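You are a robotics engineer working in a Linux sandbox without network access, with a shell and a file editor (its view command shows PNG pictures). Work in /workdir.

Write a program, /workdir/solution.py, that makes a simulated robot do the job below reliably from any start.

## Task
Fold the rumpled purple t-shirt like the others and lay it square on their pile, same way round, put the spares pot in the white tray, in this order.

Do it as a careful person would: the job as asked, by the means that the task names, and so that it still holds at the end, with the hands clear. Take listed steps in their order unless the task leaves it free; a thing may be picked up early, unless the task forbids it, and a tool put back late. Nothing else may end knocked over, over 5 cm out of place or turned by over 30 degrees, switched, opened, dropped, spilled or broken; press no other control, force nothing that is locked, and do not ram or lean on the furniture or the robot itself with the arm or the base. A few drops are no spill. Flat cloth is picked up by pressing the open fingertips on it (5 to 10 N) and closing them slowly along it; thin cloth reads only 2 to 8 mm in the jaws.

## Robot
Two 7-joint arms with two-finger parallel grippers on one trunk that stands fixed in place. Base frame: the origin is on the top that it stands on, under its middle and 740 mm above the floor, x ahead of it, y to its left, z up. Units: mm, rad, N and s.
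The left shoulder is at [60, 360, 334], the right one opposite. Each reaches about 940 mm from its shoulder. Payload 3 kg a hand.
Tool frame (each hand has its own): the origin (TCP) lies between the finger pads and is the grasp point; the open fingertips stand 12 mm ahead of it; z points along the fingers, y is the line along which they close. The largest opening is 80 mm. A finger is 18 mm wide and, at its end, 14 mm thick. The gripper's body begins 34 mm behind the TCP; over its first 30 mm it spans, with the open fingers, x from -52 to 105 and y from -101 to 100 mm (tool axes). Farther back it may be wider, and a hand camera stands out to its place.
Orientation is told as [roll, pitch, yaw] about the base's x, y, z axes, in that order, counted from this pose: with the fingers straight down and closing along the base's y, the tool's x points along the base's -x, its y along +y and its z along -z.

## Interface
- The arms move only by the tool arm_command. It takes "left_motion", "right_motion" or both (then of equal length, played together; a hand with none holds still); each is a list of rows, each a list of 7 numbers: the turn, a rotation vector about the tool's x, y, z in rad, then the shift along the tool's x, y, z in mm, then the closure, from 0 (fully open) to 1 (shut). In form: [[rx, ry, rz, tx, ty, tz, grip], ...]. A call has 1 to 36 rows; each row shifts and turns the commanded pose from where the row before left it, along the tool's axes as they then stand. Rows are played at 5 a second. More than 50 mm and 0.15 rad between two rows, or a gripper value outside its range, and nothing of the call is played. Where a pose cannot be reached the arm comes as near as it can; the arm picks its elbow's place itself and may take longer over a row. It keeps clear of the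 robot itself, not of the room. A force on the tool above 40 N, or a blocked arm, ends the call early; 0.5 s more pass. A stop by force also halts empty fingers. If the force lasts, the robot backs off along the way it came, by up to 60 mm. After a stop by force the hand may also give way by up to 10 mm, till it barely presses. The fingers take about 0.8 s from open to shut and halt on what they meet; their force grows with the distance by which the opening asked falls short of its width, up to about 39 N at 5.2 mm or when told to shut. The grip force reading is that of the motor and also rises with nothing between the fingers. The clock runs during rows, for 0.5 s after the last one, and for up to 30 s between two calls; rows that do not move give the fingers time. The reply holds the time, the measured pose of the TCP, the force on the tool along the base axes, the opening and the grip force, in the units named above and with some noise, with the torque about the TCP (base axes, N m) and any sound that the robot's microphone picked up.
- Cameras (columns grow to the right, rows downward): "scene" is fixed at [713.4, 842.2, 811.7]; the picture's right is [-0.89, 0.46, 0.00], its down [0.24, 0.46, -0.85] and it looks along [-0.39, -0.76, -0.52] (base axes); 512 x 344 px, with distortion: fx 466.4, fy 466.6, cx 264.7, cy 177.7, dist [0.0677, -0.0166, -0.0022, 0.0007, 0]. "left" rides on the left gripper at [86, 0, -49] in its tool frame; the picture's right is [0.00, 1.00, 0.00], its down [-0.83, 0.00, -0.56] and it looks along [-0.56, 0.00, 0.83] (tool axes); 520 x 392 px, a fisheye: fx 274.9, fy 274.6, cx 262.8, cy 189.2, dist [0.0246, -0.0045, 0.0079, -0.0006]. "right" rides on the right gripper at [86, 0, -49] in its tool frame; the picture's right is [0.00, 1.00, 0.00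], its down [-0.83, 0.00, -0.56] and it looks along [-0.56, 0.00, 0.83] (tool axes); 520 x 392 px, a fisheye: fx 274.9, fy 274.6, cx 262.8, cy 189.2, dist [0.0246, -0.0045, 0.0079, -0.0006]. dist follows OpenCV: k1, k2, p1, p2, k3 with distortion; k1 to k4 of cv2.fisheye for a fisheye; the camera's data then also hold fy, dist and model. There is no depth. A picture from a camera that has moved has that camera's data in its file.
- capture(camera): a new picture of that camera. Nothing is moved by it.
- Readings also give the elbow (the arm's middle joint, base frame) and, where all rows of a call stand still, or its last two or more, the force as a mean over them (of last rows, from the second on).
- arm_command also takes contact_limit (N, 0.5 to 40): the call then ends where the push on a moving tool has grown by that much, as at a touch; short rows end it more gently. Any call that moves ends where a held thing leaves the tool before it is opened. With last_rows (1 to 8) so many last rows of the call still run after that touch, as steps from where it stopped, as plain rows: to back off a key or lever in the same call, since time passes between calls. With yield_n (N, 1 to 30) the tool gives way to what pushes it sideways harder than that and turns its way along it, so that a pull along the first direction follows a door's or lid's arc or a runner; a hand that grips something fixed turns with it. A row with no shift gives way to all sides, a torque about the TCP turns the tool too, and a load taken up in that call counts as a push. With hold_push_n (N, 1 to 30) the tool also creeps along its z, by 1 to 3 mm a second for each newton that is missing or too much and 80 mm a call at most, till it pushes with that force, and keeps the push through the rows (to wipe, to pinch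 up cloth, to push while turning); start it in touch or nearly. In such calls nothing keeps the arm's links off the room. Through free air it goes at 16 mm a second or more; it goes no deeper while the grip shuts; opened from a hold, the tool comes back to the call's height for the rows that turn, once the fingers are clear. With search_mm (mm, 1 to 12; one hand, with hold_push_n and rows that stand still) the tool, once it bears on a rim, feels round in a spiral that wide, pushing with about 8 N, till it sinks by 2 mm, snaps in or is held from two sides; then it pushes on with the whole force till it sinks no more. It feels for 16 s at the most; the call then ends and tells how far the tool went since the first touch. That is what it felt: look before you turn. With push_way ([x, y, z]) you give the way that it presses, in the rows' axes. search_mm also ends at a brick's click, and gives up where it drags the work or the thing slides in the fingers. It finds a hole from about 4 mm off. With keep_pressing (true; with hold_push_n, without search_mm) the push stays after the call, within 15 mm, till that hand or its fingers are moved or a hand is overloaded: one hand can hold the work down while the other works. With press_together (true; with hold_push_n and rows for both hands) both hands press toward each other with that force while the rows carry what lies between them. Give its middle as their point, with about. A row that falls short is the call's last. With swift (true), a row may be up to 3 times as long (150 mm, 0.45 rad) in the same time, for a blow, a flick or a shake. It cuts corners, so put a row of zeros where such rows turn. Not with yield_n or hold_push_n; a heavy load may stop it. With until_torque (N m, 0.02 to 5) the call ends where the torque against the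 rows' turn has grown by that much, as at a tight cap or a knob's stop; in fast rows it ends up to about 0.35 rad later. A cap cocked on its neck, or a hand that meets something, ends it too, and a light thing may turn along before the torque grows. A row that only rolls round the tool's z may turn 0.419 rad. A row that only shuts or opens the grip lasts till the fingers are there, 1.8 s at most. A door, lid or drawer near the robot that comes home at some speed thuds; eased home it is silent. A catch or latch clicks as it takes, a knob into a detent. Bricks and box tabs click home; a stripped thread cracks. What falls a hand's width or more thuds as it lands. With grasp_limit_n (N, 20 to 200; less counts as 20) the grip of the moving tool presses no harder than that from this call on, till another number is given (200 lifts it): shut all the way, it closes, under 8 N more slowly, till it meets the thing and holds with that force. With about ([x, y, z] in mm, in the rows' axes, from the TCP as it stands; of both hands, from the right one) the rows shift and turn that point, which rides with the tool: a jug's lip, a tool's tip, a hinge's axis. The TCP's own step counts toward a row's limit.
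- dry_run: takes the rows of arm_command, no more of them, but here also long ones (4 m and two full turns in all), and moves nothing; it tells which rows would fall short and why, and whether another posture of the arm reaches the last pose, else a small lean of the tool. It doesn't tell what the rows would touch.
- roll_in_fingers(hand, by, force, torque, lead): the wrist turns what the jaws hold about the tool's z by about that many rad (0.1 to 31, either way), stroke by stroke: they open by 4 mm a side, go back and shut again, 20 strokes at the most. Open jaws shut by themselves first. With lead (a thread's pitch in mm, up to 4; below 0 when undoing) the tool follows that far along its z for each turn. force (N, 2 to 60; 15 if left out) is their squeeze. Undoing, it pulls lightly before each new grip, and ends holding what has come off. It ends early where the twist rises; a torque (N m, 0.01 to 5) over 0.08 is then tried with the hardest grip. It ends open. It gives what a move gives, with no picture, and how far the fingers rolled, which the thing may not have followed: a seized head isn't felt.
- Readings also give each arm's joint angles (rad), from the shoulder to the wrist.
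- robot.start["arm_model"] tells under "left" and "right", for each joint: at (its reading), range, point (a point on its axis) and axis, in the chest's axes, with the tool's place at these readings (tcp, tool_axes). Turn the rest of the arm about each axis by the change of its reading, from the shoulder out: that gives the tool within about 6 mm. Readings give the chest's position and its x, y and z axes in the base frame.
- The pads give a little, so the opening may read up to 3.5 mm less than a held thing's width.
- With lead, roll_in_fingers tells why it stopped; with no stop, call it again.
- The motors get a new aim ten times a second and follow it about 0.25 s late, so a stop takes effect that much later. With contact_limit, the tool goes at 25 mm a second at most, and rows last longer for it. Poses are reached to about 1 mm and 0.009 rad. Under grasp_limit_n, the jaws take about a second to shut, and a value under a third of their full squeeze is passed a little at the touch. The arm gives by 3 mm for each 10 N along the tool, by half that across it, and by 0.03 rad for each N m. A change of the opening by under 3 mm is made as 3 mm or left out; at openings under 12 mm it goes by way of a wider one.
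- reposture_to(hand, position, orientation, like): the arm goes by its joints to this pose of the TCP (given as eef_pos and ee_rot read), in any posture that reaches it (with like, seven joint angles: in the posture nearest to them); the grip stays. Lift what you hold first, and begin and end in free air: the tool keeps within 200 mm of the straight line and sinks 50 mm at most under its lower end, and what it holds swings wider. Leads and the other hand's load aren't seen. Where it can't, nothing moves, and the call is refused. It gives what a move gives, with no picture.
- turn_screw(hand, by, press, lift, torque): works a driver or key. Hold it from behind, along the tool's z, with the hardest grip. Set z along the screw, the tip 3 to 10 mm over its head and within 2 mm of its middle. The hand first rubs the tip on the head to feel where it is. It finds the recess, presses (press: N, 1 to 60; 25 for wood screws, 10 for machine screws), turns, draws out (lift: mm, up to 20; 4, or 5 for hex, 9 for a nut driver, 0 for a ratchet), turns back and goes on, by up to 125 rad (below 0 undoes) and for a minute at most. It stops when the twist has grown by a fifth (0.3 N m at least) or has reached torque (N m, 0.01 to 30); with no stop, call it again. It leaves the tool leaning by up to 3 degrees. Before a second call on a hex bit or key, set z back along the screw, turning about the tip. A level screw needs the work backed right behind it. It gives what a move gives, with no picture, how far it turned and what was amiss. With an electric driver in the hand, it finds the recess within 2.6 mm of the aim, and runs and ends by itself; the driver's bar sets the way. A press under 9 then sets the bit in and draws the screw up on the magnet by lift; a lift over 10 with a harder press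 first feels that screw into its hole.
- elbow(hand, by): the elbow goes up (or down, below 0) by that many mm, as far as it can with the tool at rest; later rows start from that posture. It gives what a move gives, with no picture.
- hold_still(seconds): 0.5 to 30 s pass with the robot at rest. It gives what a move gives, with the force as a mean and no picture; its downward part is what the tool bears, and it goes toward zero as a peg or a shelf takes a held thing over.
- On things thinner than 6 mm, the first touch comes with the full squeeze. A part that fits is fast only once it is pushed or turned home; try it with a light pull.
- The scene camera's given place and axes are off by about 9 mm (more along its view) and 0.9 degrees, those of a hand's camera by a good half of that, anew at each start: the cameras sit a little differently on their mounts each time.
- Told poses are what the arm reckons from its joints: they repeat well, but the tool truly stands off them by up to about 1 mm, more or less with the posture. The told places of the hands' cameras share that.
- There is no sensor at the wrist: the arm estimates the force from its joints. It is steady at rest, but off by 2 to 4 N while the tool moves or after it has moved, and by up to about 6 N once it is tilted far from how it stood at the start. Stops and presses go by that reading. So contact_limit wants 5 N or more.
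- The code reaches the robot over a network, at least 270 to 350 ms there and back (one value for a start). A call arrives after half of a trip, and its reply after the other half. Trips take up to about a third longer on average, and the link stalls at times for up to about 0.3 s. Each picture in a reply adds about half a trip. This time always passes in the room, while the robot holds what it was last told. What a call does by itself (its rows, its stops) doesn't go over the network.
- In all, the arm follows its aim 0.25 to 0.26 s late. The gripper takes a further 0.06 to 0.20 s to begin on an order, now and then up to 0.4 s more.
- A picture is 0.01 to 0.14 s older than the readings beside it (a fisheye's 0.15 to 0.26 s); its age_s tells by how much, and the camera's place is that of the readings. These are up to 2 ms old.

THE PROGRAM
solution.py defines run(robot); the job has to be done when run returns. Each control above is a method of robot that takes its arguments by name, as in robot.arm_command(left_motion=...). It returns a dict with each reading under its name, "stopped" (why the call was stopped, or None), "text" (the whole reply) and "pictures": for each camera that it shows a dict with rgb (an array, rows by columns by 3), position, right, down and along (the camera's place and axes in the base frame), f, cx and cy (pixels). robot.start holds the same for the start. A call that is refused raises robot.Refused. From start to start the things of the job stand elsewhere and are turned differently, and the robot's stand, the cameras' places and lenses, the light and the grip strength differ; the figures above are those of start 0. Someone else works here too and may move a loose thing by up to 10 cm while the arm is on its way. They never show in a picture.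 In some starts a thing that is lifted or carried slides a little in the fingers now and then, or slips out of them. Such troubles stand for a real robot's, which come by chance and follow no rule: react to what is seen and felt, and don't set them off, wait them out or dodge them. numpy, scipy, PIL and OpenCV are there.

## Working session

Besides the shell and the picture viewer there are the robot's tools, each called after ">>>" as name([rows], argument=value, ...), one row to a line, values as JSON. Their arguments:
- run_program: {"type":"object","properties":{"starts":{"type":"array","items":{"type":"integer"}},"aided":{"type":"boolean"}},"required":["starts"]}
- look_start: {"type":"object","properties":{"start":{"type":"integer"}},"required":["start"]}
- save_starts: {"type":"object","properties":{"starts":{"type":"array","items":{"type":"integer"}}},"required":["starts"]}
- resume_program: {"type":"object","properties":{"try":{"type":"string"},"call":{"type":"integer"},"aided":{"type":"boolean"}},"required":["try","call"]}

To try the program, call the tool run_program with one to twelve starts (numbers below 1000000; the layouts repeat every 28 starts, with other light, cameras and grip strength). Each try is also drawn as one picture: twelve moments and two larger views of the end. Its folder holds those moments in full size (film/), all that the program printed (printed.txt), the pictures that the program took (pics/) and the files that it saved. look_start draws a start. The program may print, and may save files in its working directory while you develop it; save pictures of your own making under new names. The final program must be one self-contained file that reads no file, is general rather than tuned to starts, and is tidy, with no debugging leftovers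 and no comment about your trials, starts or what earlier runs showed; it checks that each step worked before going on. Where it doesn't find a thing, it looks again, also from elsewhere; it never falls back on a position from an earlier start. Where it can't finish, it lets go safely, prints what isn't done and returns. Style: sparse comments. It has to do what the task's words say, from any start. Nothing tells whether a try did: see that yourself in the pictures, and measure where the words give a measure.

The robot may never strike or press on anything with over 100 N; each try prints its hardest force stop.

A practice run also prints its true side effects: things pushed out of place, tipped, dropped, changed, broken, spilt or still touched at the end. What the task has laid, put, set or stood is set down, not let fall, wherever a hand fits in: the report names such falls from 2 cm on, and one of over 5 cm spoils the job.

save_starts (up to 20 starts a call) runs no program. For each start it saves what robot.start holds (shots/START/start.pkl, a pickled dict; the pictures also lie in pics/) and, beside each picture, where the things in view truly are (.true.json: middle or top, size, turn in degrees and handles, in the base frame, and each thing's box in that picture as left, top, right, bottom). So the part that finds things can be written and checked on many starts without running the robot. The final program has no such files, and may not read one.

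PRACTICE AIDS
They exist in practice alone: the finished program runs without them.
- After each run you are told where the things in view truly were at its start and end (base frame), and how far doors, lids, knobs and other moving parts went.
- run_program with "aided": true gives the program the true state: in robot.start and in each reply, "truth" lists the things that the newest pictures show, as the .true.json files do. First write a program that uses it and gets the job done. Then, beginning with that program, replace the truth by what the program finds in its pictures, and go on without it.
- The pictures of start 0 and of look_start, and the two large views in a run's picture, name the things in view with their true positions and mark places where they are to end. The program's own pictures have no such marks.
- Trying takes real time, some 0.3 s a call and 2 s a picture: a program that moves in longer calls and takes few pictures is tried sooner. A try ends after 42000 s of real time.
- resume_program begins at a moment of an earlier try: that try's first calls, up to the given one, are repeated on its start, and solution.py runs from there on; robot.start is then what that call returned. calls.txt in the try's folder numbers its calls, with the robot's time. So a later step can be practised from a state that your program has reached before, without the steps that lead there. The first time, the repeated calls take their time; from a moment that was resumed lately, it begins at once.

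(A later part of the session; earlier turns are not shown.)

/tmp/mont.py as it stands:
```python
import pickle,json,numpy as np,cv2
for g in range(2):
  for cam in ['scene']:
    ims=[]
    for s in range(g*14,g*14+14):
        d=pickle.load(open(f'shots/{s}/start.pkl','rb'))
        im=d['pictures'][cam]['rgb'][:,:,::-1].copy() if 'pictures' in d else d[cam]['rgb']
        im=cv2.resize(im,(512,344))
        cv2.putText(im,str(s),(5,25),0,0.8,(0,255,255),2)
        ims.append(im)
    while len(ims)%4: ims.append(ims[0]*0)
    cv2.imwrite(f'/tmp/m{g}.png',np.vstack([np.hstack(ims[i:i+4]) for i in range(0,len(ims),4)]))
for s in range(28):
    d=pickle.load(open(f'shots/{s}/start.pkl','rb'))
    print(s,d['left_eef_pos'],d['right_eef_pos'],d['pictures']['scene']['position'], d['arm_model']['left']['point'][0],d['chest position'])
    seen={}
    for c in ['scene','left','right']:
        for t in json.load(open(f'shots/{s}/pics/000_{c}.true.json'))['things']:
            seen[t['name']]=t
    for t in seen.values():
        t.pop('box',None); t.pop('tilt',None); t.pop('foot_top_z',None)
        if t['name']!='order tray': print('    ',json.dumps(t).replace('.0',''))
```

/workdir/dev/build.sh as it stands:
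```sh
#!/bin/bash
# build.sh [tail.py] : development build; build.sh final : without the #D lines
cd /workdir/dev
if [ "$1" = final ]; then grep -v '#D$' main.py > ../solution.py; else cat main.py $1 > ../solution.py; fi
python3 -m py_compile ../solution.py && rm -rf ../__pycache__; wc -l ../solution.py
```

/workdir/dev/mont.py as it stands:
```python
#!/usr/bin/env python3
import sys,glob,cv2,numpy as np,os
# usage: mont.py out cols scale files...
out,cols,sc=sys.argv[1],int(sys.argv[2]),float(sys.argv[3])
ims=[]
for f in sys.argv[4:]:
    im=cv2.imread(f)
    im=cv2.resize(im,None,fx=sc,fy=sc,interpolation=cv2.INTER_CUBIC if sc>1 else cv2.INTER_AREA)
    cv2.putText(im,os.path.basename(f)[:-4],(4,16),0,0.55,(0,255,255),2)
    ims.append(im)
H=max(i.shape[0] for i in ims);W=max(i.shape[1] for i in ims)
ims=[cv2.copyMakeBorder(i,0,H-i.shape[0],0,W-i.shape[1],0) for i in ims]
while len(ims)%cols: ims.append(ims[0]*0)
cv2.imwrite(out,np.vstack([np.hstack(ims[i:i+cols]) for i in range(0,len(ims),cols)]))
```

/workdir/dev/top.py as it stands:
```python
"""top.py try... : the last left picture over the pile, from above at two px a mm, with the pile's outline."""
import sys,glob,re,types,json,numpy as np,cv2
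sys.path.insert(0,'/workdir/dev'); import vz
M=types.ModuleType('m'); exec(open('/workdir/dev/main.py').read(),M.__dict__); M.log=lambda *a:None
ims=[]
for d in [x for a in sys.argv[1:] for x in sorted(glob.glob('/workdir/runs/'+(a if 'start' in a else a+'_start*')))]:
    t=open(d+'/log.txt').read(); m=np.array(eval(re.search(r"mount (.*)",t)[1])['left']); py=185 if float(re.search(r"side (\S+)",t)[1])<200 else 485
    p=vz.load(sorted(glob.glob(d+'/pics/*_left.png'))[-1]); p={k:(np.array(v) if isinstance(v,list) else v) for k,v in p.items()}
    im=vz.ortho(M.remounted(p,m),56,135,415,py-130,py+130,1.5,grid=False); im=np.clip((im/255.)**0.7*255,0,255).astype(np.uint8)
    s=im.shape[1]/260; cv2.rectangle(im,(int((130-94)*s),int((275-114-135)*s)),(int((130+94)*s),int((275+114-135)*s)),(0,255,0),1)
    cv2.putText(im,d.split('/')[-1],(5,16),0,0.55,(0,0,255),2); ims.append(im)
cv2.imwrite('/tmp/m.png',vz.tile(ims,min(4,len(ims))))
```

View /tmp/m.png

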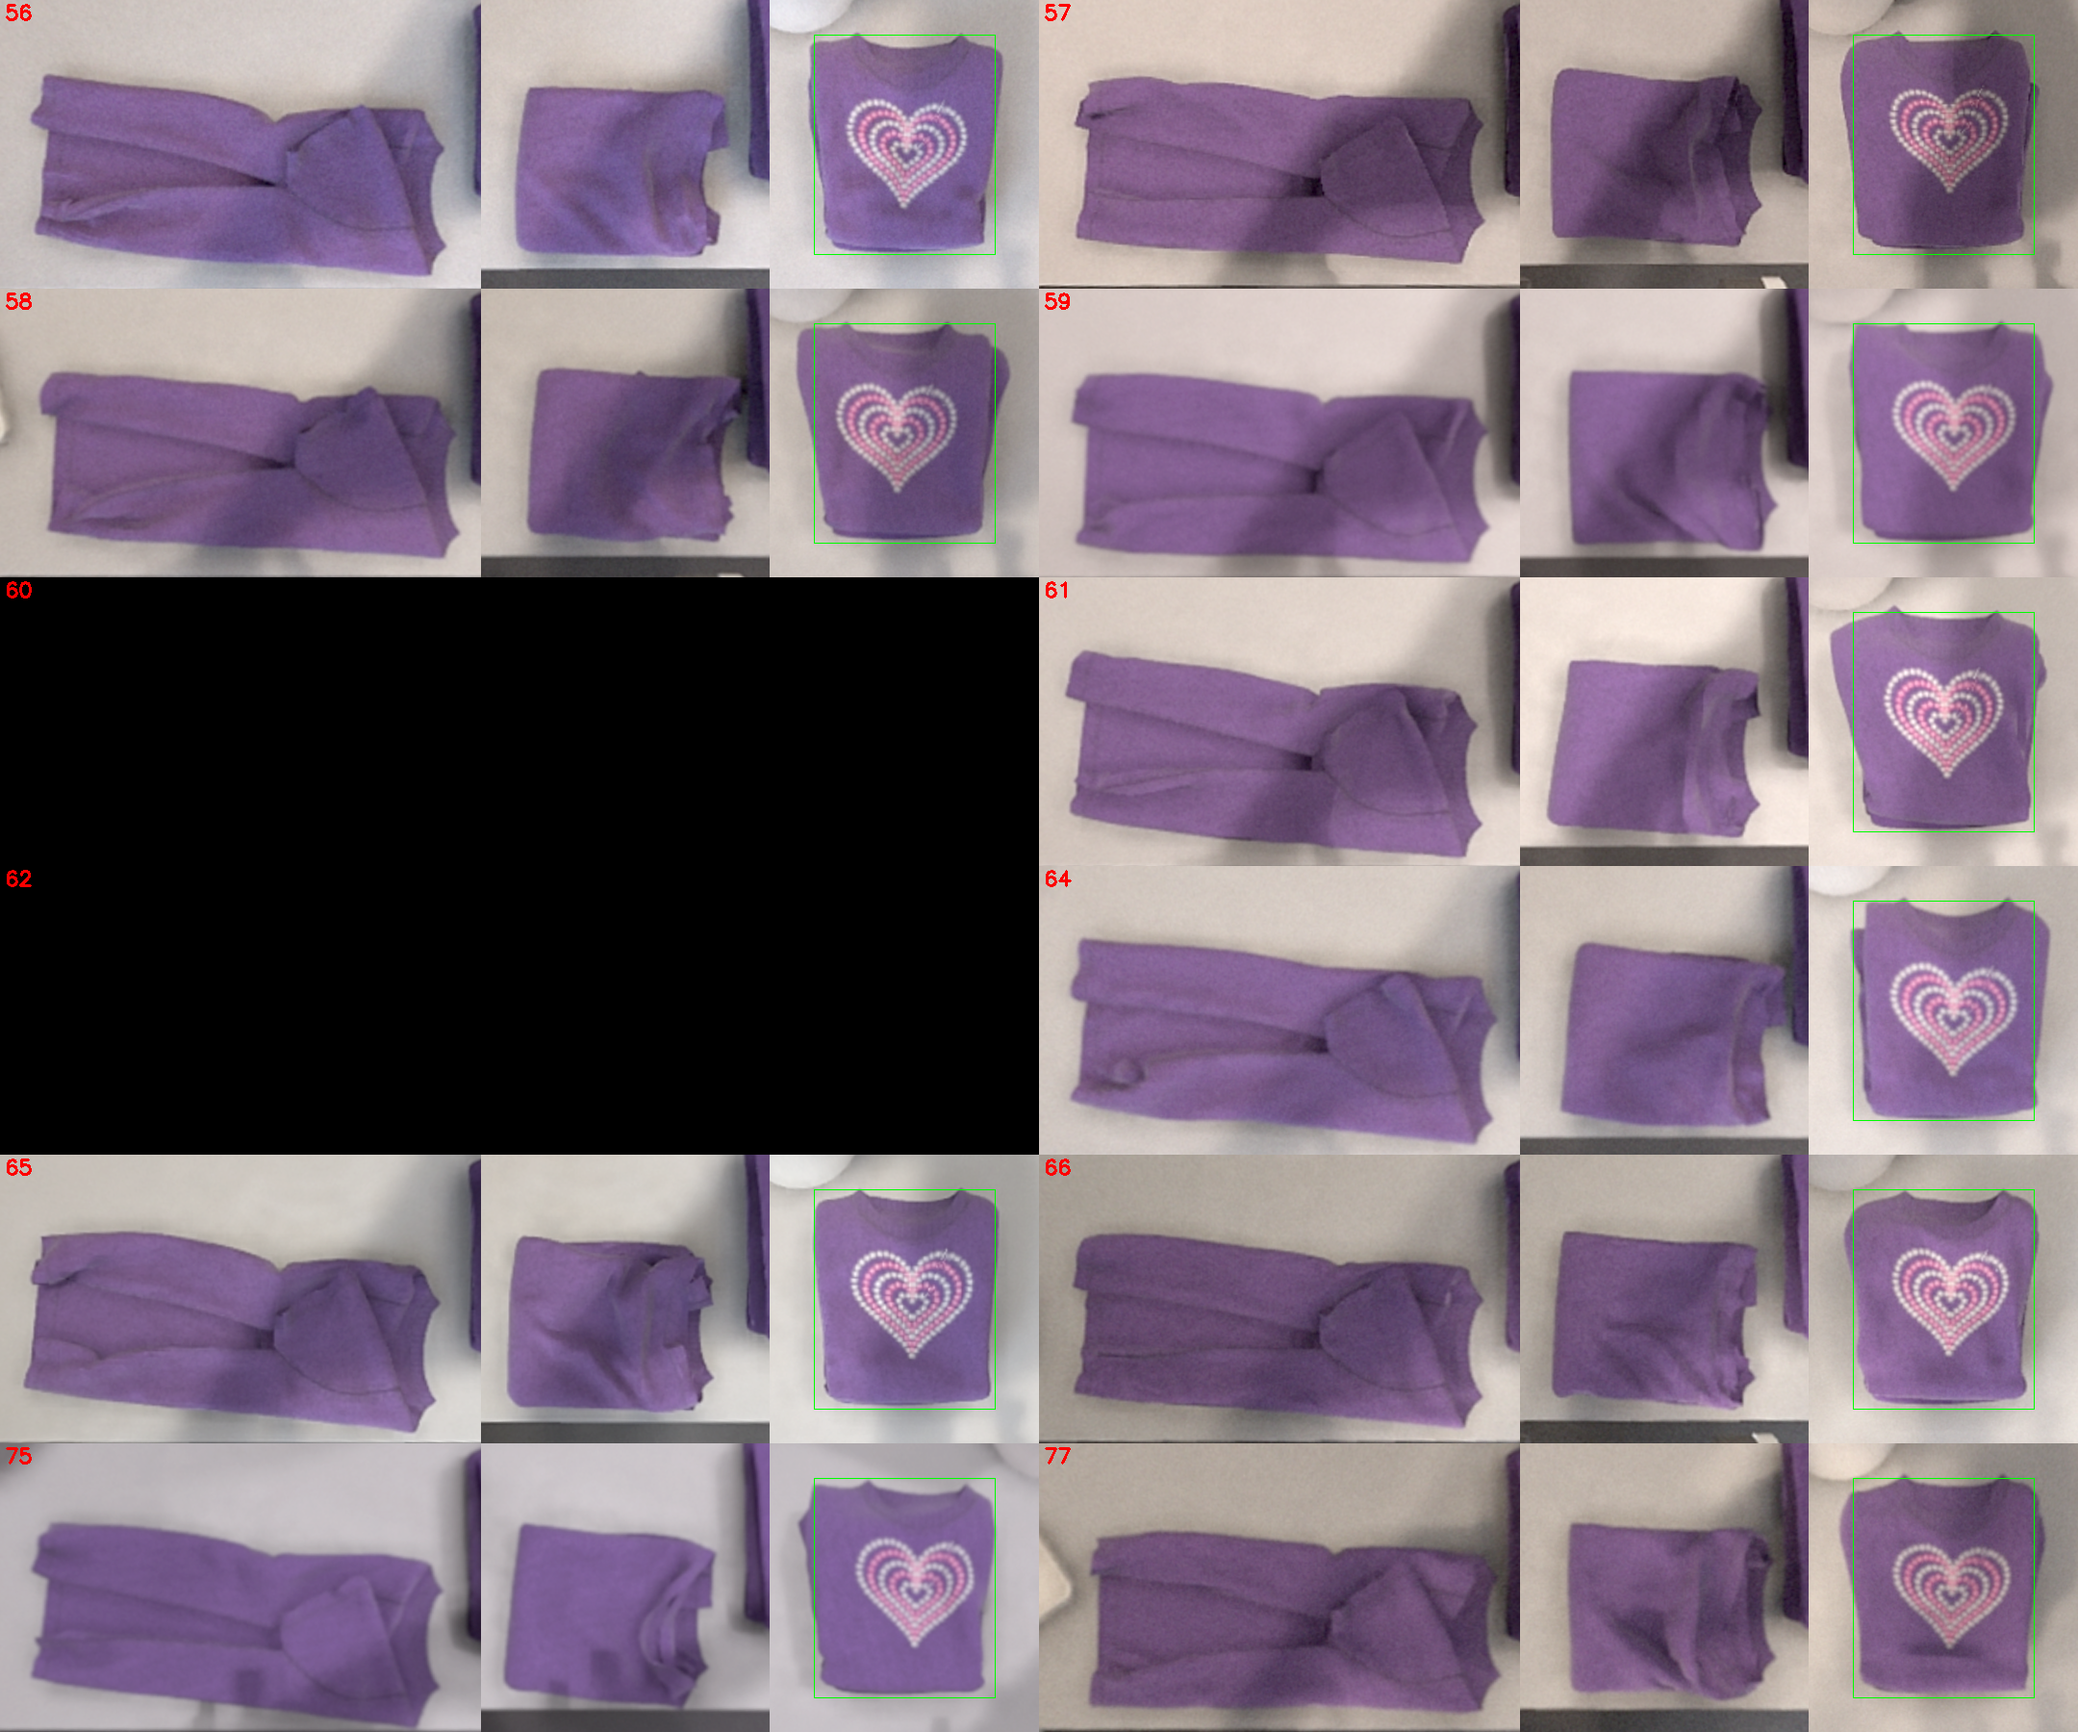

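```bash
cd /workdir; python3 dev/top.py 047_start56 047_start57 047_start58 047_start59 047_start61 047_start64 047_start75 047_start77; for n in 60 62; do grep -B4 -A3 "passed its limit" runs/047_start$n/log.txt | cut -c1-200 | grep -v "^   TEXT.*changed by" | head -24; grep -E "^survey|calibrate" runs/047_start$n/log.txt | cut -c1-200; done; grep -h "^survey" runs/047_*/log.txt | cut -c1-80; ls runs/047_start61/film runs/047_start61/pics
```

```text
  l n=7 t=135.6 [471.1, -84.3, -125.1] off [-0.78, -0.02, -0.42] w 0.0 F [-1.3, -2.4, 1.3] q [0.3, 1.7, 0.3, 0.9, 1.0, 1.6, 0.6]
  l n=4 t=138.8 [522.9, -34.1, -125.2] off [-0.6, -1.44, -0.52] w 79.6 F [-1.8, -2.0, 2.4] q [0.2, 1.5, 0.2, 1.2, 1.1, 1.4, 0.5]
RESULT FAILED folding the shirt on to the pile the hanging sleeve was missed
  l n=6 t=140.6 [528.2, -26.2, -49.2] off [-7.91, -14.97, -121.72] w 47.5 F [-1.6, -3.0, 1.8] q [0.2, 1.2, 0.2, 1.5, 1.2, 1.4, 0.5]
   TEXT stopped in row 5 (left hand): the force on the tool passed its limit at 60 N (the readings are from after the stop); the commanded pose is now the measured one ['stops so far: 1, the hardest a
  l settle t=142.0 [527.1, -28.3, -42.9] q [0.2, 1.2, 0.2, 1.5, 1.2, 1.4, 0.4] dev 1.26 stopped (left hand): the force on the tool passed its limit at 47 N (the readings are from after the stop); the 
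  r n=2 t=143.3 [442.6, -354.2, 125.1] off [0.29, 0.29, 0.1] w 47.7 F [-1.4, 0.9, -0.5] q [-0.2, -0.0, 0.3, 2.8, 0.0, 0.4, -1.6]
  r settle t=146.2 [419.8, -571.0, 361.5] q [-0.5, -0.1, 0.1, 2.0, -0.2, 1.7, -0.4] dev 0.08 None
  r settle t=147.5 [398.9, -570.3, 331.4] q [-0.5, -0.1, 0.1, 2.2, -0.2, 1.6, -0.4] dev 0.06 None
   calibrate [-0.39, 0.2, -0.61] [0.18, -0.2, 0.13] [250.93, -395.19, 292.0, 180.42, 39.95, 464.92] 1.1 ['+++', '+++', '+++', '-++']
   calibrate [-1.09, -2.41, -4.94] [0.06, 0.11, -0.23] [251.46, -414.19, 290.04, 176.67, 41.0, 468.83] 1.23 ['+++', '+-+', '+-+', '+-+']
survey edge 466.0 pile [278.46, 181.63] [1.0, 0.02] side 84.63 end 69.63 pot [252.11, -413.91] mount {'left': [-0.38862799193462744, 0.19721650800300983, -0.6109058865593192, 0.0032084944343505556, -0
  l n=7 t=130.1 [473.8, 218.8, -125.9] off [-0.08, -0.59, -0.03] w 0.0 F [-0.2, 2.9, -2.1] q [-0.1, 1.5, 0.1, 1.3, 0.7, 1.8, 0.3]
  l n=4 t=132.5 [524.9, 270.4, -126.2] off [-0.6, -0.61, -0.33] w 79.9 F [-1.2, 0.5, -2.1] q [-0.3, 1.4, 0.1, 1.3, 0.8, 1.7, 0.3]
RESULT FAILED folding the shirt on to the pile the hanging sleeve was missed
  l n=6 t=134.2 [529.6, 278.0, -47.6] off [-8.51, -14.45, -120.12] w 47.9 F [-0.5, 1.8, -2.7] q [-0.3, 1.2, 0.1, 1.6, 0.8, 1.7, 0.3]
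   TEXT stopped in row 5 (left hand): the force on the tool passed its limit at 68 N (the readings are from after the stop); the commanded pose is now the measured one ['stops so far: 1, the hardest a
  l settle t=135.6 [529.4, 276.2, -41.5] q [-0.3, 1.2, 0.1, 1.6, 0.8, 1.7, 0.3] dev 1.36 stopped (left hand): the force on the tool passed its limit at 42 N (the readings are from after the stop); the
  r n=2 t=136.8 [470.6, -44.0, 124.9] off [-0.4, -0.28, -0.1] w 47.6 F [1.0, 0.2, -1.5] q [0.5, 0.3, 0.2, 2.3, -0.1, 0.5, -0.9]
  r settle t=139.7 [422.4, -269.1, 361.1] q [0.3, -0.2, -0.1, 2.1, 0.1, 1.7, 0.2] dev 0.07 None
  r settle t=140.9 [401.5, -268.6, 331.1] q [0.2, -0.2, 0.0, 2.3, 0.1, 1.7, 0.2] dev 0.02 None
   calibrate [0.08, 1.67, -1.79] [0.4, -0.38, 0.53] [202.73, -168.58, 292.31, 481.39, 39.9, 469.74] 1.32 ['+++', '+++', '-++', '-++']
   calibrate [5.04, -0.77, -0.93] [-0.01, -0.38, -0.33] [203.86, -174.42, -75.58, 12926.98, 41.0, 466.86] 1.75 ['+-+', '+-+', '+-+', '+-+']
survey edge 468.0 pile [278.22, 483.0] [1.0, 0.03] side 386.0 end 371.0 pot [202.63, -173.41] mount {'left': [0.0768243136986838, 1.6659116783813466, -1.792072989299205, 0.006955294653719966, -0.00655
survey edge 473.0 pile [277.64, 483.52] [1.0, 0.03] side 386.52 end 371.52 pot [
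survey edge 468.0 pile [278.02, 482.5] [1.0, 0.03] side 385.5 end 370.5 pot [132
survey edge 468.0 pile [277.95, 482.23] [1.0, 0.02] side 385.23 end 377.37 pot [
survey edge 472.0 pile [278.92, 485.09] [1.0, 0.03] side 388.09 end 373.09 pot [
survey edge 466.0 pile [278.46, 181.63] [1.0, 0.02] side 84.63 end 69.63 pot [25
survey edge 470.0 pile [278.51, 483.97] [1.0, 0.04] side 386.97 end 371.97 pot [
survey edge 468.0 pile [278.22, 483.0] [1.0, 0.03] side 386.0 end 371.0 pot [202
survey edge 472.0 pile [277.4, 485.16] [1.0, 0.03] side 388.16 end 373.16 pot [1
survey edge 469.0 pile [278.11, 483.02] [1.0, 0.03] side 386.02 end 371.02 pot [
survey edge 470.0 pile [278.94, 483.12] [1.0, 0.02] side 386.12 end 371.12 pot [
survey edge 471.0 pile [279.98, 182.17] [1.0, 0.02] side 85.17 end 70.17 pot [10
survey edge 470.0 pile [279.41, 482.84] [1.0, 0.03] side 385.84 end 380.84 pot [
runs/047_start61/film:
00_0s.png
01_23s.png
02_36s.png
03_62s.png
04_88s.png
05_101s.png
06_130s.png
07_146s.png
08_172s.png
09_209s.png
10_235s.png
11_275s.png

runs/047_start61/pics:
000_left.json
000_left.png
000_right.json
000_right.png
000_scene.json
000_scene.png
002_left.json
002_left.png
003_right.json
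003_right.png
006_left.json
006_left.png
007_right.json
007_right.png
009_left.json
009_left.png
010_right.json
010_right.png
013_left.json
013_left.png
014_right.json
014_right.png
017_left.json
017_left.png
022_left.json
022_left.png
025_left.json
025_left.png
032_right.json
032_right.png
034_right.json
034_right.png
043_left.json
043_left.png
058_left.json
058_left.png
062_left.json
062_left.png
074_left.json
074_left.png
090_left.json
090_left.png
093_left.json
093_left.png
100_left.json
100_left.png
109_left.json
109_left.png
116_right.json
116_right.png
118_right.json
118_right.png
120_right.json
120_right.png
124_right.json
124_right.png
127_right.json
127_right.png
131_right.json
131_right.png
137_right.json
137_right.png
139_right.json
139_right.png
141_right.json
141_right.png
143_right.json
143_right.png
```

View /tmp/m.png

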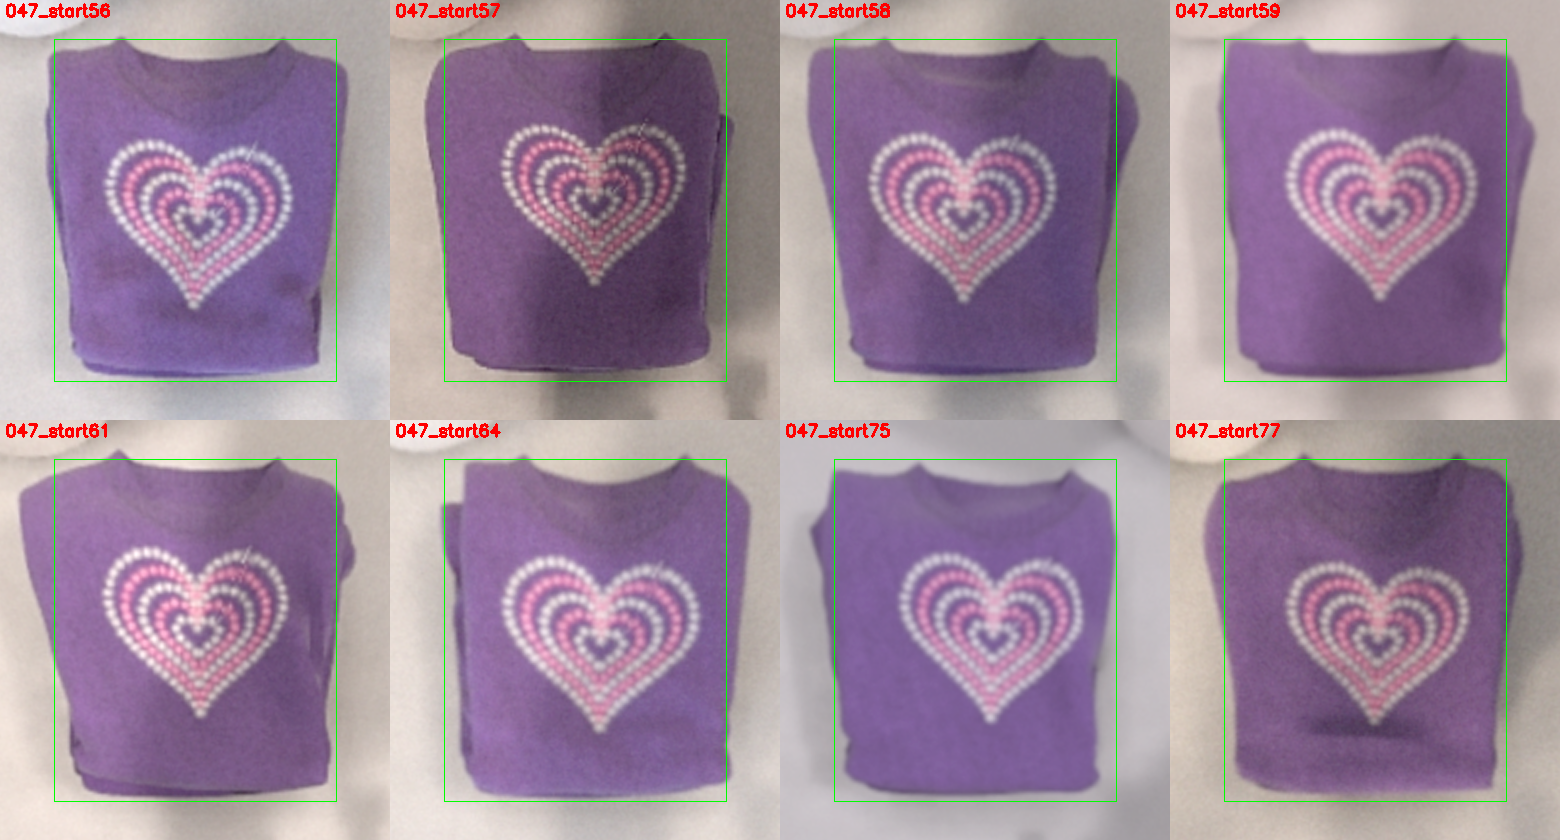

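```bash
cd /workdir; F=""; for n in 61 58 65 77 57 64; do f=$(ls runs/047_start$n/pics/*_left.png | tail -2 | head -1); cp $f /tmp/h$n.png; F="$F /tmp/h$n.png"; done; python3 dev/mont.py /tmp/m.png 3 1.2 $F; grep -n "" runs/047_start61/calls.txt | sed -n 56,84p | cut -d: -f2 | tr '\n' ';'; sed -n '/STEP lay_on_pile/,/STEP check/p' runs/047_start61/log.txt | cut -c1-150
```

```text
56 150.8 s capture;57 154.1 s reposture_to;58 159.3 s reposture_to;59 162.8 s arm_command;60 172.2 s arm_command;61 176.7 s arm_command;62 178.4 s arm_command;63 181.1 s arm_command;64 187.0 s reposture_to;65 188.3 s arm_command;66 193.4 s reposture_to;67 194.9 s arm_command;68 195.3 s capture;69 197.9 s reposture_to;70 198.3 s capture;71 200.9 s reposture_to;72 202.7 s arm_command;73 206.0 s arm_command;74 209.5 s arm_command;75 213.3 s arm_command;76 213.6 s capture;77 216.7 s arm_command;78 219.1 s arm_command;79 222.2 s arm_command;80 225.3 s reposture_to;81 226.6 s arm_command;82 229.3 s reposture_to;83 230.6 s arm_command;84 230.9 s capture;STEP lay_on_pile
  r settle t=187.0 [520.3, -28.2, 170.0] q [0.5, 0.5, 0.1, 1.7, 0.3, 1.4, -2.7] dev 0.05 None
  r n=1 t=188.3 [520.2, -28.2, 169.8] off [0.2, -0.17, -0.2] w 55.7 F [1.2, 0.4, 0.2] q [0.5, 0.5, 0.1, 1.7, 0.3, 1.4, -2.7]
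  l settle t=193.4 [387.7, 481.9, 310.8] q [-0.2, -0.2, -0.0, 2.3, -0.1, 1.6, -0.2] dev 0.03 None
  l n=1 t=194.9 [387.7, 481.8, 311.1] off [0.49, -0.22, -0.19] w 47.9 F [-2.4, 1.3, -3.2] q [-0.2, -0.2, -0.0, 2.3, -0.1, 1.6, -0.2]
   look left []
   skew 0.33 0.01
   pile [293.14, 482.1] (array([278.4, 483.4]), 220, 183)
  l settle t=197.9 [403.0, 211.7, 341.5] q [0.3, -0.2, -0.0, 2.2, 0.2, 1.7, 0.3] dev 0.01 None
   look left []
packet [359.4, 151.7] length 231.01 extent 0.0 216.12 sides [(-87, 87), (-88, 87), (-88, 85), (-91, 84), (-93, 81), (-92, 81)]
  l settle t=200.9 [330.4, 170.8, 139.8] q [0.5, -0.1, 0.1, 2.8, 0.0, 0.8, 0.5] dev 0.11 None
  l n=5 t=202.7 [290.4, 170.6, 80.2] off [-0.19, -0.67, 0.2] w 47.9 F [-0.3, 0.8, -0.8] q [0.5, 0.0, 0.2, 2.9, 0.0, 0.5, 0.6]
  r n=5 t=202.7 [429.4, 145.4, 79.7] off [-0.07, 0.75, -0.3] w 49.6 F [1.0, -1.1, 0.7] q [0.6, 0.8, 0.2, 1.6, 0.5, 1.1, -2.6]
  l n=12 t=206.0 [294.6, 190.5, 21.2] off [1.81, -2.66, 4.7] w 7.3 F [0.2, -4.0, 9.6] q [0.6, 0.2, 0.0, 2.9, -0.0, 0.3, 0.6]
  r n=12 t=206.0 [433.6, 167.0, 20.8] off [1.93, 0.46, 4.3] w 8.7 F [-0.2, -2.5, 9.5] q [0.7, 0.9, 0.2, 1.5, 0.5, 1.1, -2.6]
  l n=9 t=209.5 [365.2, 264.8, 278.5] off [-0.45, 0.19, -0.51] w 6.7 F [-1.3, 0.4, -2.5] q [0.3, -0.5, -0.1, 2.7, 0.1, 1.2, -0.4]
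  r n=9 t=209.5 [481.0, 183.1, 276.6] off [-0.03, -0.72, -0.41] w 7.0 F [1.6, -1.3, 0.3] q [0.7, 0.7, 0.1, 1.3, 0.5, 1.5, -1.8]
  l n=11 t=213.3 [404.2, 303.8, 307.6] off [0.36, -0.08, -0.41] w 6.4 F [-1.5, -1.8, -3.6] q [0.4, -0.4, -0.1, 2.6, -0.2, 1.3, -1.1]
  r n=11 t=213.3 [416.5, 163.6, 306.0] off [0.38, 0.04, -0.01] w 4.5 F [0.8, 0.3, -0.5] q [0.8, 0.2, 0.1, 2.0, 0.8, 0.8, -1.3]
   look left []
hang lead 12.57 rise 2.0 corner 90.06 short 2.37 spread 70.42
  l n=10 t=216.7 [185.1, 550.4, 277.0] off [-0.74, -0.57, -0.63] w 6.2 F [-1.7, -1.4, -2.8] q [0.1, -0.5, -0.5, 2.7, -0.7, 1.8, -1.8]
  r n=10 t=216.7 [192.2, 409.6, 276.2] off [1.08, -0.62, 0.57] w 3.9 F [1.5, 0.1, -0.8] q [1.0, 0.7, 0.4, 1.4, 1.1, 1.0, -0.7]
  l n=8 t=219.1 [365.5, 557.9, 70.2] off [-0.23, 0.19, -1.0] w 6.2 F [-3.1, 0.2, -0.2] q [0.1, 0.4, -0.5, 2.5, -0.3, 0.9, -1.7]
  r n=8 t=219.1 [369.2, 416.1, 71.3] off [0.16, -0.79, 0.44] w 3.9 F [-0.6, -0.6, 0.2] q [1.0, 1.3, 0.2, 0.9, 1.0, 0.9, -0.9]
  l n=9 t=222.2 [439.0, 524.7, 219.7] off [-0.08, -0.32, -0.3] w 36.4 F [-3.1, 1.7, -2.0] q [0.2, 0.1, -0.5, 2.2, -0.1, 1.4, -1.5]
  r n=9 t=222.2 [441.7, 204.1, 219.3] off [0.62, -0.77, -0.7] w 36.1 F [0.5, 0.7, 0.0] q [0.6, 0.5, 0.2, 1.8, 1.1, 0.9, -1.3]
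STEP check_pile
```

View /tmp/m.png

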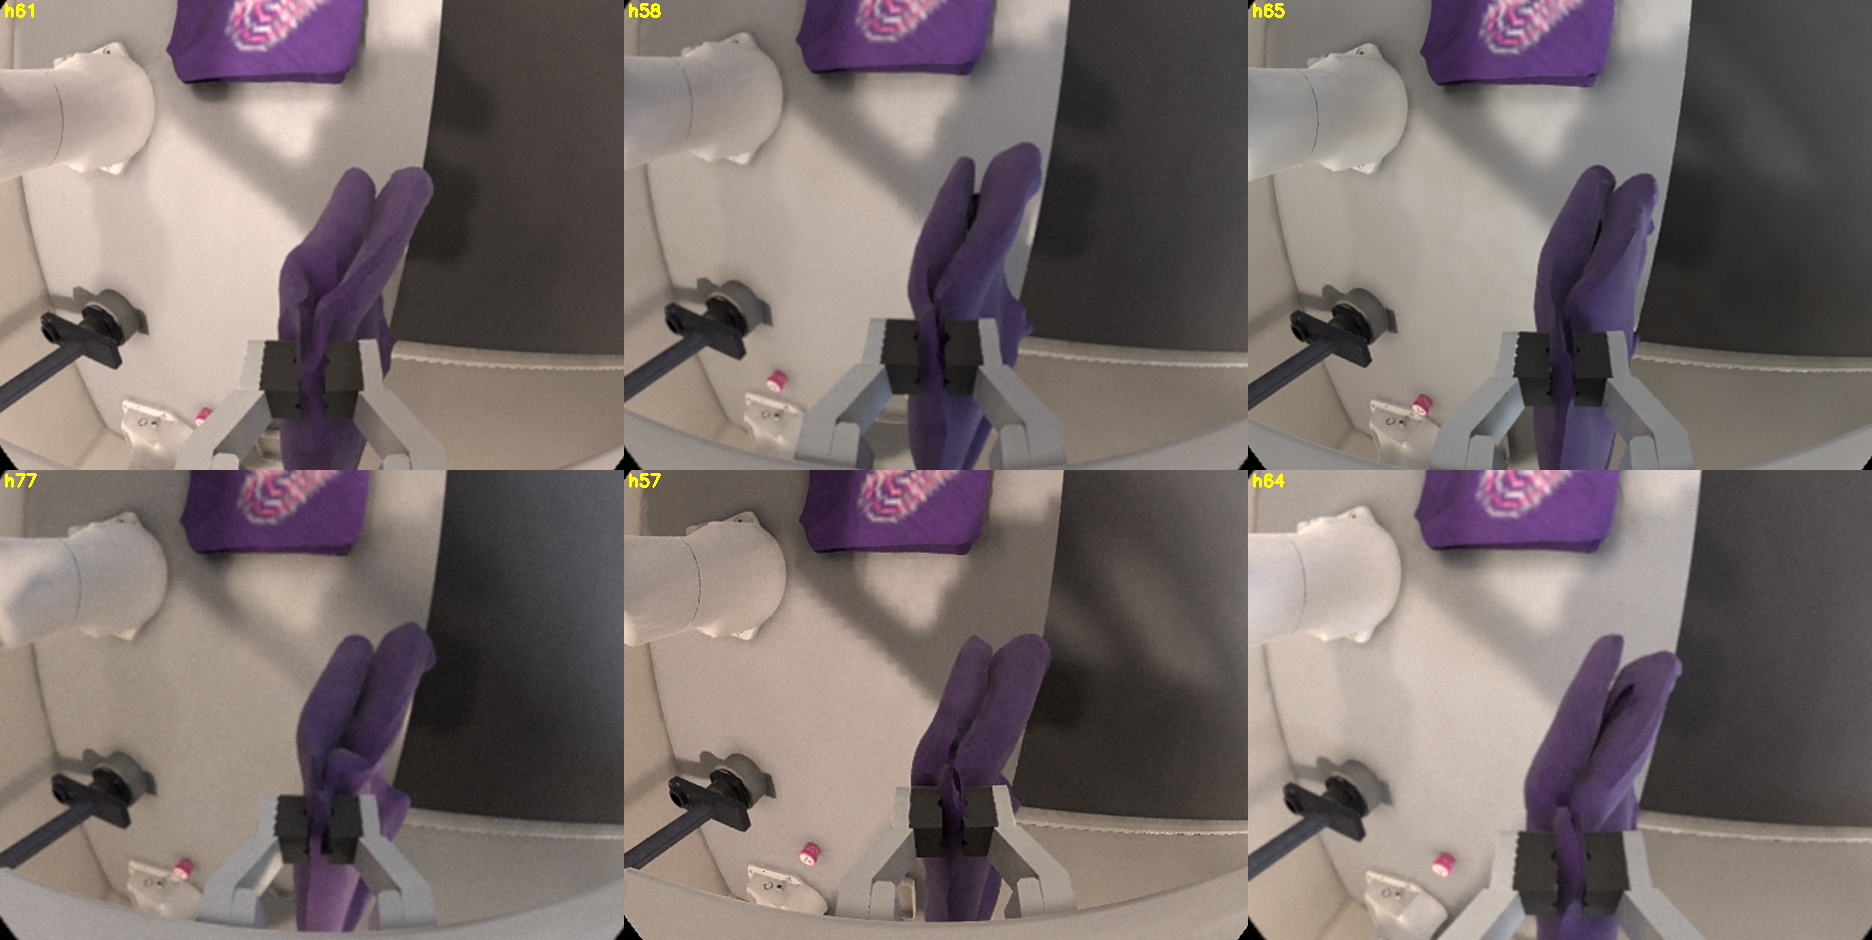

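```bash
cd /workdir/dev; python3 mktail.py 047_start61 "job.peek('scene')
P = {h: arms.place(h).copy() for h in HANDS}
U = np.array([*job.axis, 0])
for du, z in ((8, 50), (35, 110), (75, 170), (130, 215), (160, 250), (160, 290)):
    arms.go({h: (P[h] * [1, 1, 0] + du * U + z * UP + [40 * z / 290, 0, 0],) for h in HANDS}); job.peek('scene')
for k in range(3):
    robot.hold_still(seconds=3); job.peek('scene')" && ./build.sh tail.py
```

```text
1070 ../solution.py
```

>>> resume_program(try="047_start61", call=73, aided=true)

```text
start 61: the program ran to its end; ended at 216 s after 10 calls; force stops 0; side effects: order tee is still touched; picture: runs/048_start61/film.png
truly, at the start (base frame, mm): purple t-shirt middle [270.0, 14.0, 22.0], its own corners (two of the hem, then the upper outer ends) [[309.0, 54.0, 3.0], [268.0, 7.0, 2.0], [217.0, 60.0, 1.0], [352.0, -78.0, 1.0]], the middle of its top edge [239.0, -35.0, 2.0], 22% lying open; spares pot middle [168.0, -218.0, 17.0], turned 78.0 degrees; order tray top [343.0, -257.0, 4.0], turned 10.0 degrees; white tray middle [343.0, -257.0, 11.0], turned 10.0 degrees
truly, at the end (base frame, mm): purple t-shirt middle [390.0, 326.0, 125.0], its own corners (two of the hem, then the upper outer ends) [[435.0, 314.0, 6.0], [342.0, 373.0, 37.0], [423.0, 301.0, 75.0], [326.0, 369.0, 96.0]], the middle of its top edge [356.0, 330.0, 12.0], 10% lying open; spares pot middle [168.0, -218.0, 17.0], turned 78.0 degrees; order tray top [343.0, -257.0, 4.0], turned 10.0 degrees; folded purple t-shirt middle [275.0, 485.0, 31.0], turned 91.0 degrees; folded purple t-shirt middle [265.0, 481.0, 10.0], turned 89.0 degrees
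```

```bash
cd /workdir; grep -E "PEEK|TEXT|Error|  l n" runs/048_start61/log.txt | cut -c1-250; python3 - <<'E'
import cv2,glob,numpy as np
F=sorted(glob.glob('/workdir/runs/048_start61/pics/*_scene.png'))
print(F)
ims=[cv2.resize(cv2.imread(f)[20:260,110:330],None,fx=2,fy=2,interpolation=cv2.INTER_CUBIC) for f in F[-10:]]
while len(ims)%5: ims.append(ims[0]*0)
cv2.imwrite('/tmp/m.png',np.vstack([np.hstack(ims[i:i+5]) for i in range(0,len(ims),5)]))
E
```

```text
   PEEK [([[404.0, 350.0, 15.0], [333.0, 363.0, 15.0], [422.0, 272.0, 5.0], [293.0, 284.0, 15.0]], [375.0, 351.0, 2.0], [[458.0, 343.0, 13.0], [293.0, 358.0, 17.0], [279.0, 192.0, 6.0], [445.0, 164.0, 9.0]], 43.0)]
  l n=1 t=207.7 [300.3, 200.7, 45.1] off [-2.0, 2.04, -4.9] w 6.7 F [0.1, 0.1, -3.9] q [0.6, 0.1, 0.0, 2.9, -0.0, 0.4, 0.5]
   PEEK [([[403.0, 356.0, 15.0], [333.0, 368.0, 15.0], [424.0, 279.0, 5.0], [295.0, 289.0, 14.0]], [375.0, 357.0, 2.0], [[458.0, 351.0, 12.0], [294.0, 363.0, 18.0], [285.0, 202.0, 30.0], [449.0, 172.0, 22.0]], 52.0)]
  l n=2 t=209.7 [313.5, 225.9, 110.2] off [0.22, 0.38, 0.2] w 6.7 F [-2.5, -1.8, -2.5] q [0.5, -0.1, -0.0, 2.9, -0.1, 0.6, 0.5]
   PEEK [([[402.0, 352.0, 14.0], [336.0, 362.0, 15.0], [427.0, 275.0, 6.0], [301.0, 287.0, 19.0]], [376.0, 351.0, 2.0], [[462.0, 200.0, 99.0], [459.0, 350.0, 10.0], [295.0, 355.0, 26.0], [299.0, 227.0, 95.0]], 117.0)]
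  l n=2 t=211.7 [326.4, 265.5, 170.1] off [0.84, 0.18, 0.1] w 6.7 F [0.2, -1.4, -2.6] q [0.5, -0.4, -0.1, 2.9, -0.1, 0.9, 0.4]
   PEEK [([[408.0, 319.0, 5.0], [349.0, 342.0, 3.0], [433.0, 256.0, 32.0], [315.0, 301.0, 51.0]], [385.0, 322.0, 2.0], [[465.0, 323.0, 17.0], [304.0, 348.0, 9.0], [311.0, 267.0, 155.0], [474.0, 240.0, 146.0]], 177.0)]
  l n=2 t=213.8 [338.3, 320.7, 214.4] off [1.02, 0.65, -0.6] w 6.7 F [0.1, -0.2, -2.3] q [0.4, -0.5, -0.2, 2.9, -0.2, 1.0, 0.3]
   TEXT out of reach ['right hand out of reach, approached as far as the arm can: row 2 (row 2: the arm is stretched; short by 23.0 mm and 0.0 rad)']
   PEEK [([[435.0, 313.0, 5.0], [344.0, 356.0, 20.0], [427.0, 288.0, 63.0], [324.0, 353.0, 84.0]], [370.0, 321.0, 5.0], [[473.0, 339.0, 22.0], [325.0, 395.0, 46.0], [298.0, 345.0, 61.0], [475.0, 272.0, 156.0]], 221.0)]
  l n=2 t=215.6 [341.7, 334.8, 232.6] off [-3.41, -15.09, -17.4] w 6.7 F [0.2, -0.9, -5.1] q [0.3, -0.6, -0.2, 2.8, -0.2, 1.1, 0.2]
   TEXT out of reach ['right hand out of reach, approached as far as the arm can: row 1 (row 1: the arm is stretched; short by 33.0 mm and 0.0 rad)']
['/workdir/runs/048_start61/pics/098_scene.png', '/workdir/runs/048_start61/pics/100_scene.png', '/workdir/runs/048_start61/pics/102_scene.png', '/workdir/runs/048_start61/pics/104_scene.png', '/workdir/runs/048_start61/pics/106_scene.png']
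```

View /tmp/m.png

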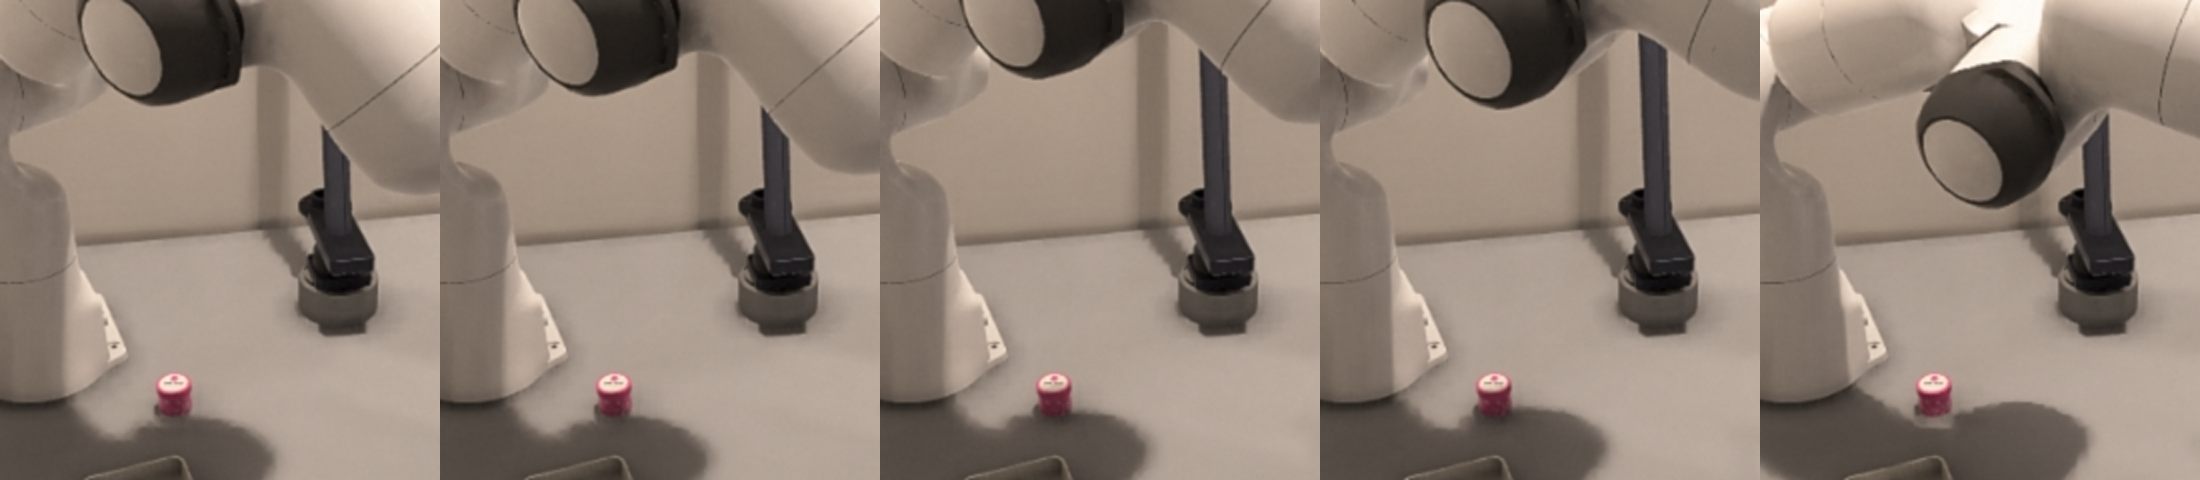

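```bash
cd /workdir; ls runs | tail -3; wc -l dev/main.py solution.py; grep -n "def lay_on_pile" -A62 dev/main.py | cut -c1-160 | sed -n 1,66p
```

```text
047_start75
047_start77
048_start61
  1044 dev/main.py
  1070 solution.py
  2114 total
860:    def lay_on_pile(self):
861-        """Lifts the packet by its fold, lets it hang straight and lays it down the other way up, collar first."""
862-        arms = self.arms
863-        arms.settle("right", self.at(50, -400, 170), leaning(Frame((0, 0), self.axis).V, 35), 0.3)
864-        self.measure_pile(self.heart)
865-        packet, u, v = self.measure_packet()
866-        length, spread = packet.of(self.collar)[0] + SLIP, np.ptp(v[u < 50]) / 2 - 17
867-        if abs(length - FOLDED_LENGTH) > 35 or not 170 < np.ptp(u) < 260 or not 140 < np.ptp(v) < 235:
868-            raise Setback("the shirt did not fold in half")
869-        bite = {"left": u[np.abs(v + spread) < 10].min() + 6, "right": u[np.abs(v - spread) < 10].min()}
870-        middle, lead = (bite["left"] + bite["right"]) / 2, bite["left"] - bite["right"]
871-        pile, level = self.pile, PILE_TOP + length
872-        left_lean = np.interp(norm(packet.origin - SHOULDER["left"][:2]), (420, 540), (-13, 6))
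873-
874-        def pair(centre, along, pitch=0, lead=0, slope=0, lean=35, closure=None):
875-            """Both hands on the fold, the left leading along cloth that slopes from the vertical."""
876-            f = Frame((0, 0), along)
877-            P = turn(np.cross(UP, [*f.U, 0]), pitch)
878-            up, ahead = lead / 2 * heading(slope)
879-            apart = f.at(ahead, -spread, up)
880-            return {"left": (centre + apart, P @ leaning(-f.V, left_lean), closure),
881-                    "right": (centre - apart, P @ leaning(f.V, lean), closure)}
882-        over = pair(packet.at(middle, 0, 80), packet.U, -8, lead, 90, closure=AJAR)
883-        arms.settle("left", over["left"][0] + [40, 0, 60], over["left"][1])
884-        arms.go(over)
885-        try:
886-            arms.pinch({hand: over[hand][0][:2] for hand in HANDS}, packet.U, 16.5, 22)
887-        except Missed:
888-            arms.go({"right": (self.at(50, -400, 170),)})
889-            raise
890-        rise, hanging = 2.0, Frame(pile.at(122, 255), heading(5))
891-        arms.go(pair(packet.at(middle + 30, 0, 50), packet.U, 0, lead, 90),
892-                pair(packet.at(55, 0, 150) + [40, 0, 0], heading(75)),
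893-                pair(pile.at(135, 265, level + 6), heading(55), 10, rise))
894-        arms.go(pair(hanging.at(0, 0, level + 35), hanging.U, 10, rise), {"rows": 4})
895-        corner = find_corner(arms.look("left"), hanging, level + 35 - 190)
896-        short = 0 if corner is None else spread + 22 - corner
897-        rise += np.clip(1.3 * (short - np.clip(short, -3, 3)), -20, 20)
898-        log("hang lead", lead, "rise", rise, "corner", corner, "short", short, "spread", spread)  #D
899-
900-        def laying(share, height, pitch, slope, lean, closure=None):
901-            centre = pile.at((share - 0.5) * length, 0, PILE_TOP + height * length)
902-            return pair(centre, pile.U, pitch, rise, slope, lean, closure)
903-        arms.go(pair(pile.at(52, 85, level + 35), pile.U, 35, rise), laying(0.38, 1.11, 50, 0, 36),
904-                laying(0.11, 1.02, 60, 0, 36))
905-        arms.go(laying(0.11, 0.87, 60, 0, 36), laying(0.25, 0.74, 55, 10, 36), laying(0.53, 0.49, 48, 30, 38),
906-                laying(0.76, 0.28, 42, 50, 40), laying(0.885, 0.13, 38, 80, 40))
907-        arms.go({hand: (None, None, 0.55) for hand in HANDS}, laying(1.06, 0.3, 35, 80, 45),
908-                {"right": (pile.at(152, 285, 220),), "left": (pile.at(162, -35, 220), tool(-70, 35))})
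909-
910-    def check_pile(self):
911-        self.arms.settle("right", *overhead(self.at(-111, -640, 420)))
912-        spots = [self.pile.at(u, v, z) for u, v, z in ((65, 0, 410), (100, 40, 470))]
913-        pile, length, width = self.search("left", lambda pic: find_pile(pic, PILE_TOP + 18), spots, "the finished pile")
914-        log("final", pile.origin, pile.U, float(length), float(width), "from", self.pile.origin)  #D
915-        size = np.array([length - FOLDED_LENGTH, width - FOLDED_WIDTH])
916-        if norm(pile.origin - self.pile.origin) > 20 or pile.U @ self.pile.U < 0.98 or np.abs(size).max() > 25:
917-            raise Setback("it does not lie square on the pile")
918-
919-    def fold_shirt(self):
920-        for step in (self.hang, self.take_hem, self.lay_diagonal, self.take_sleeve, self.spread,
921-                     self.fold_far_side, self.fold_in_half, self.lay_on_pile, self.check_pile):
922-            for tries_left in (2, 1, 0):
```

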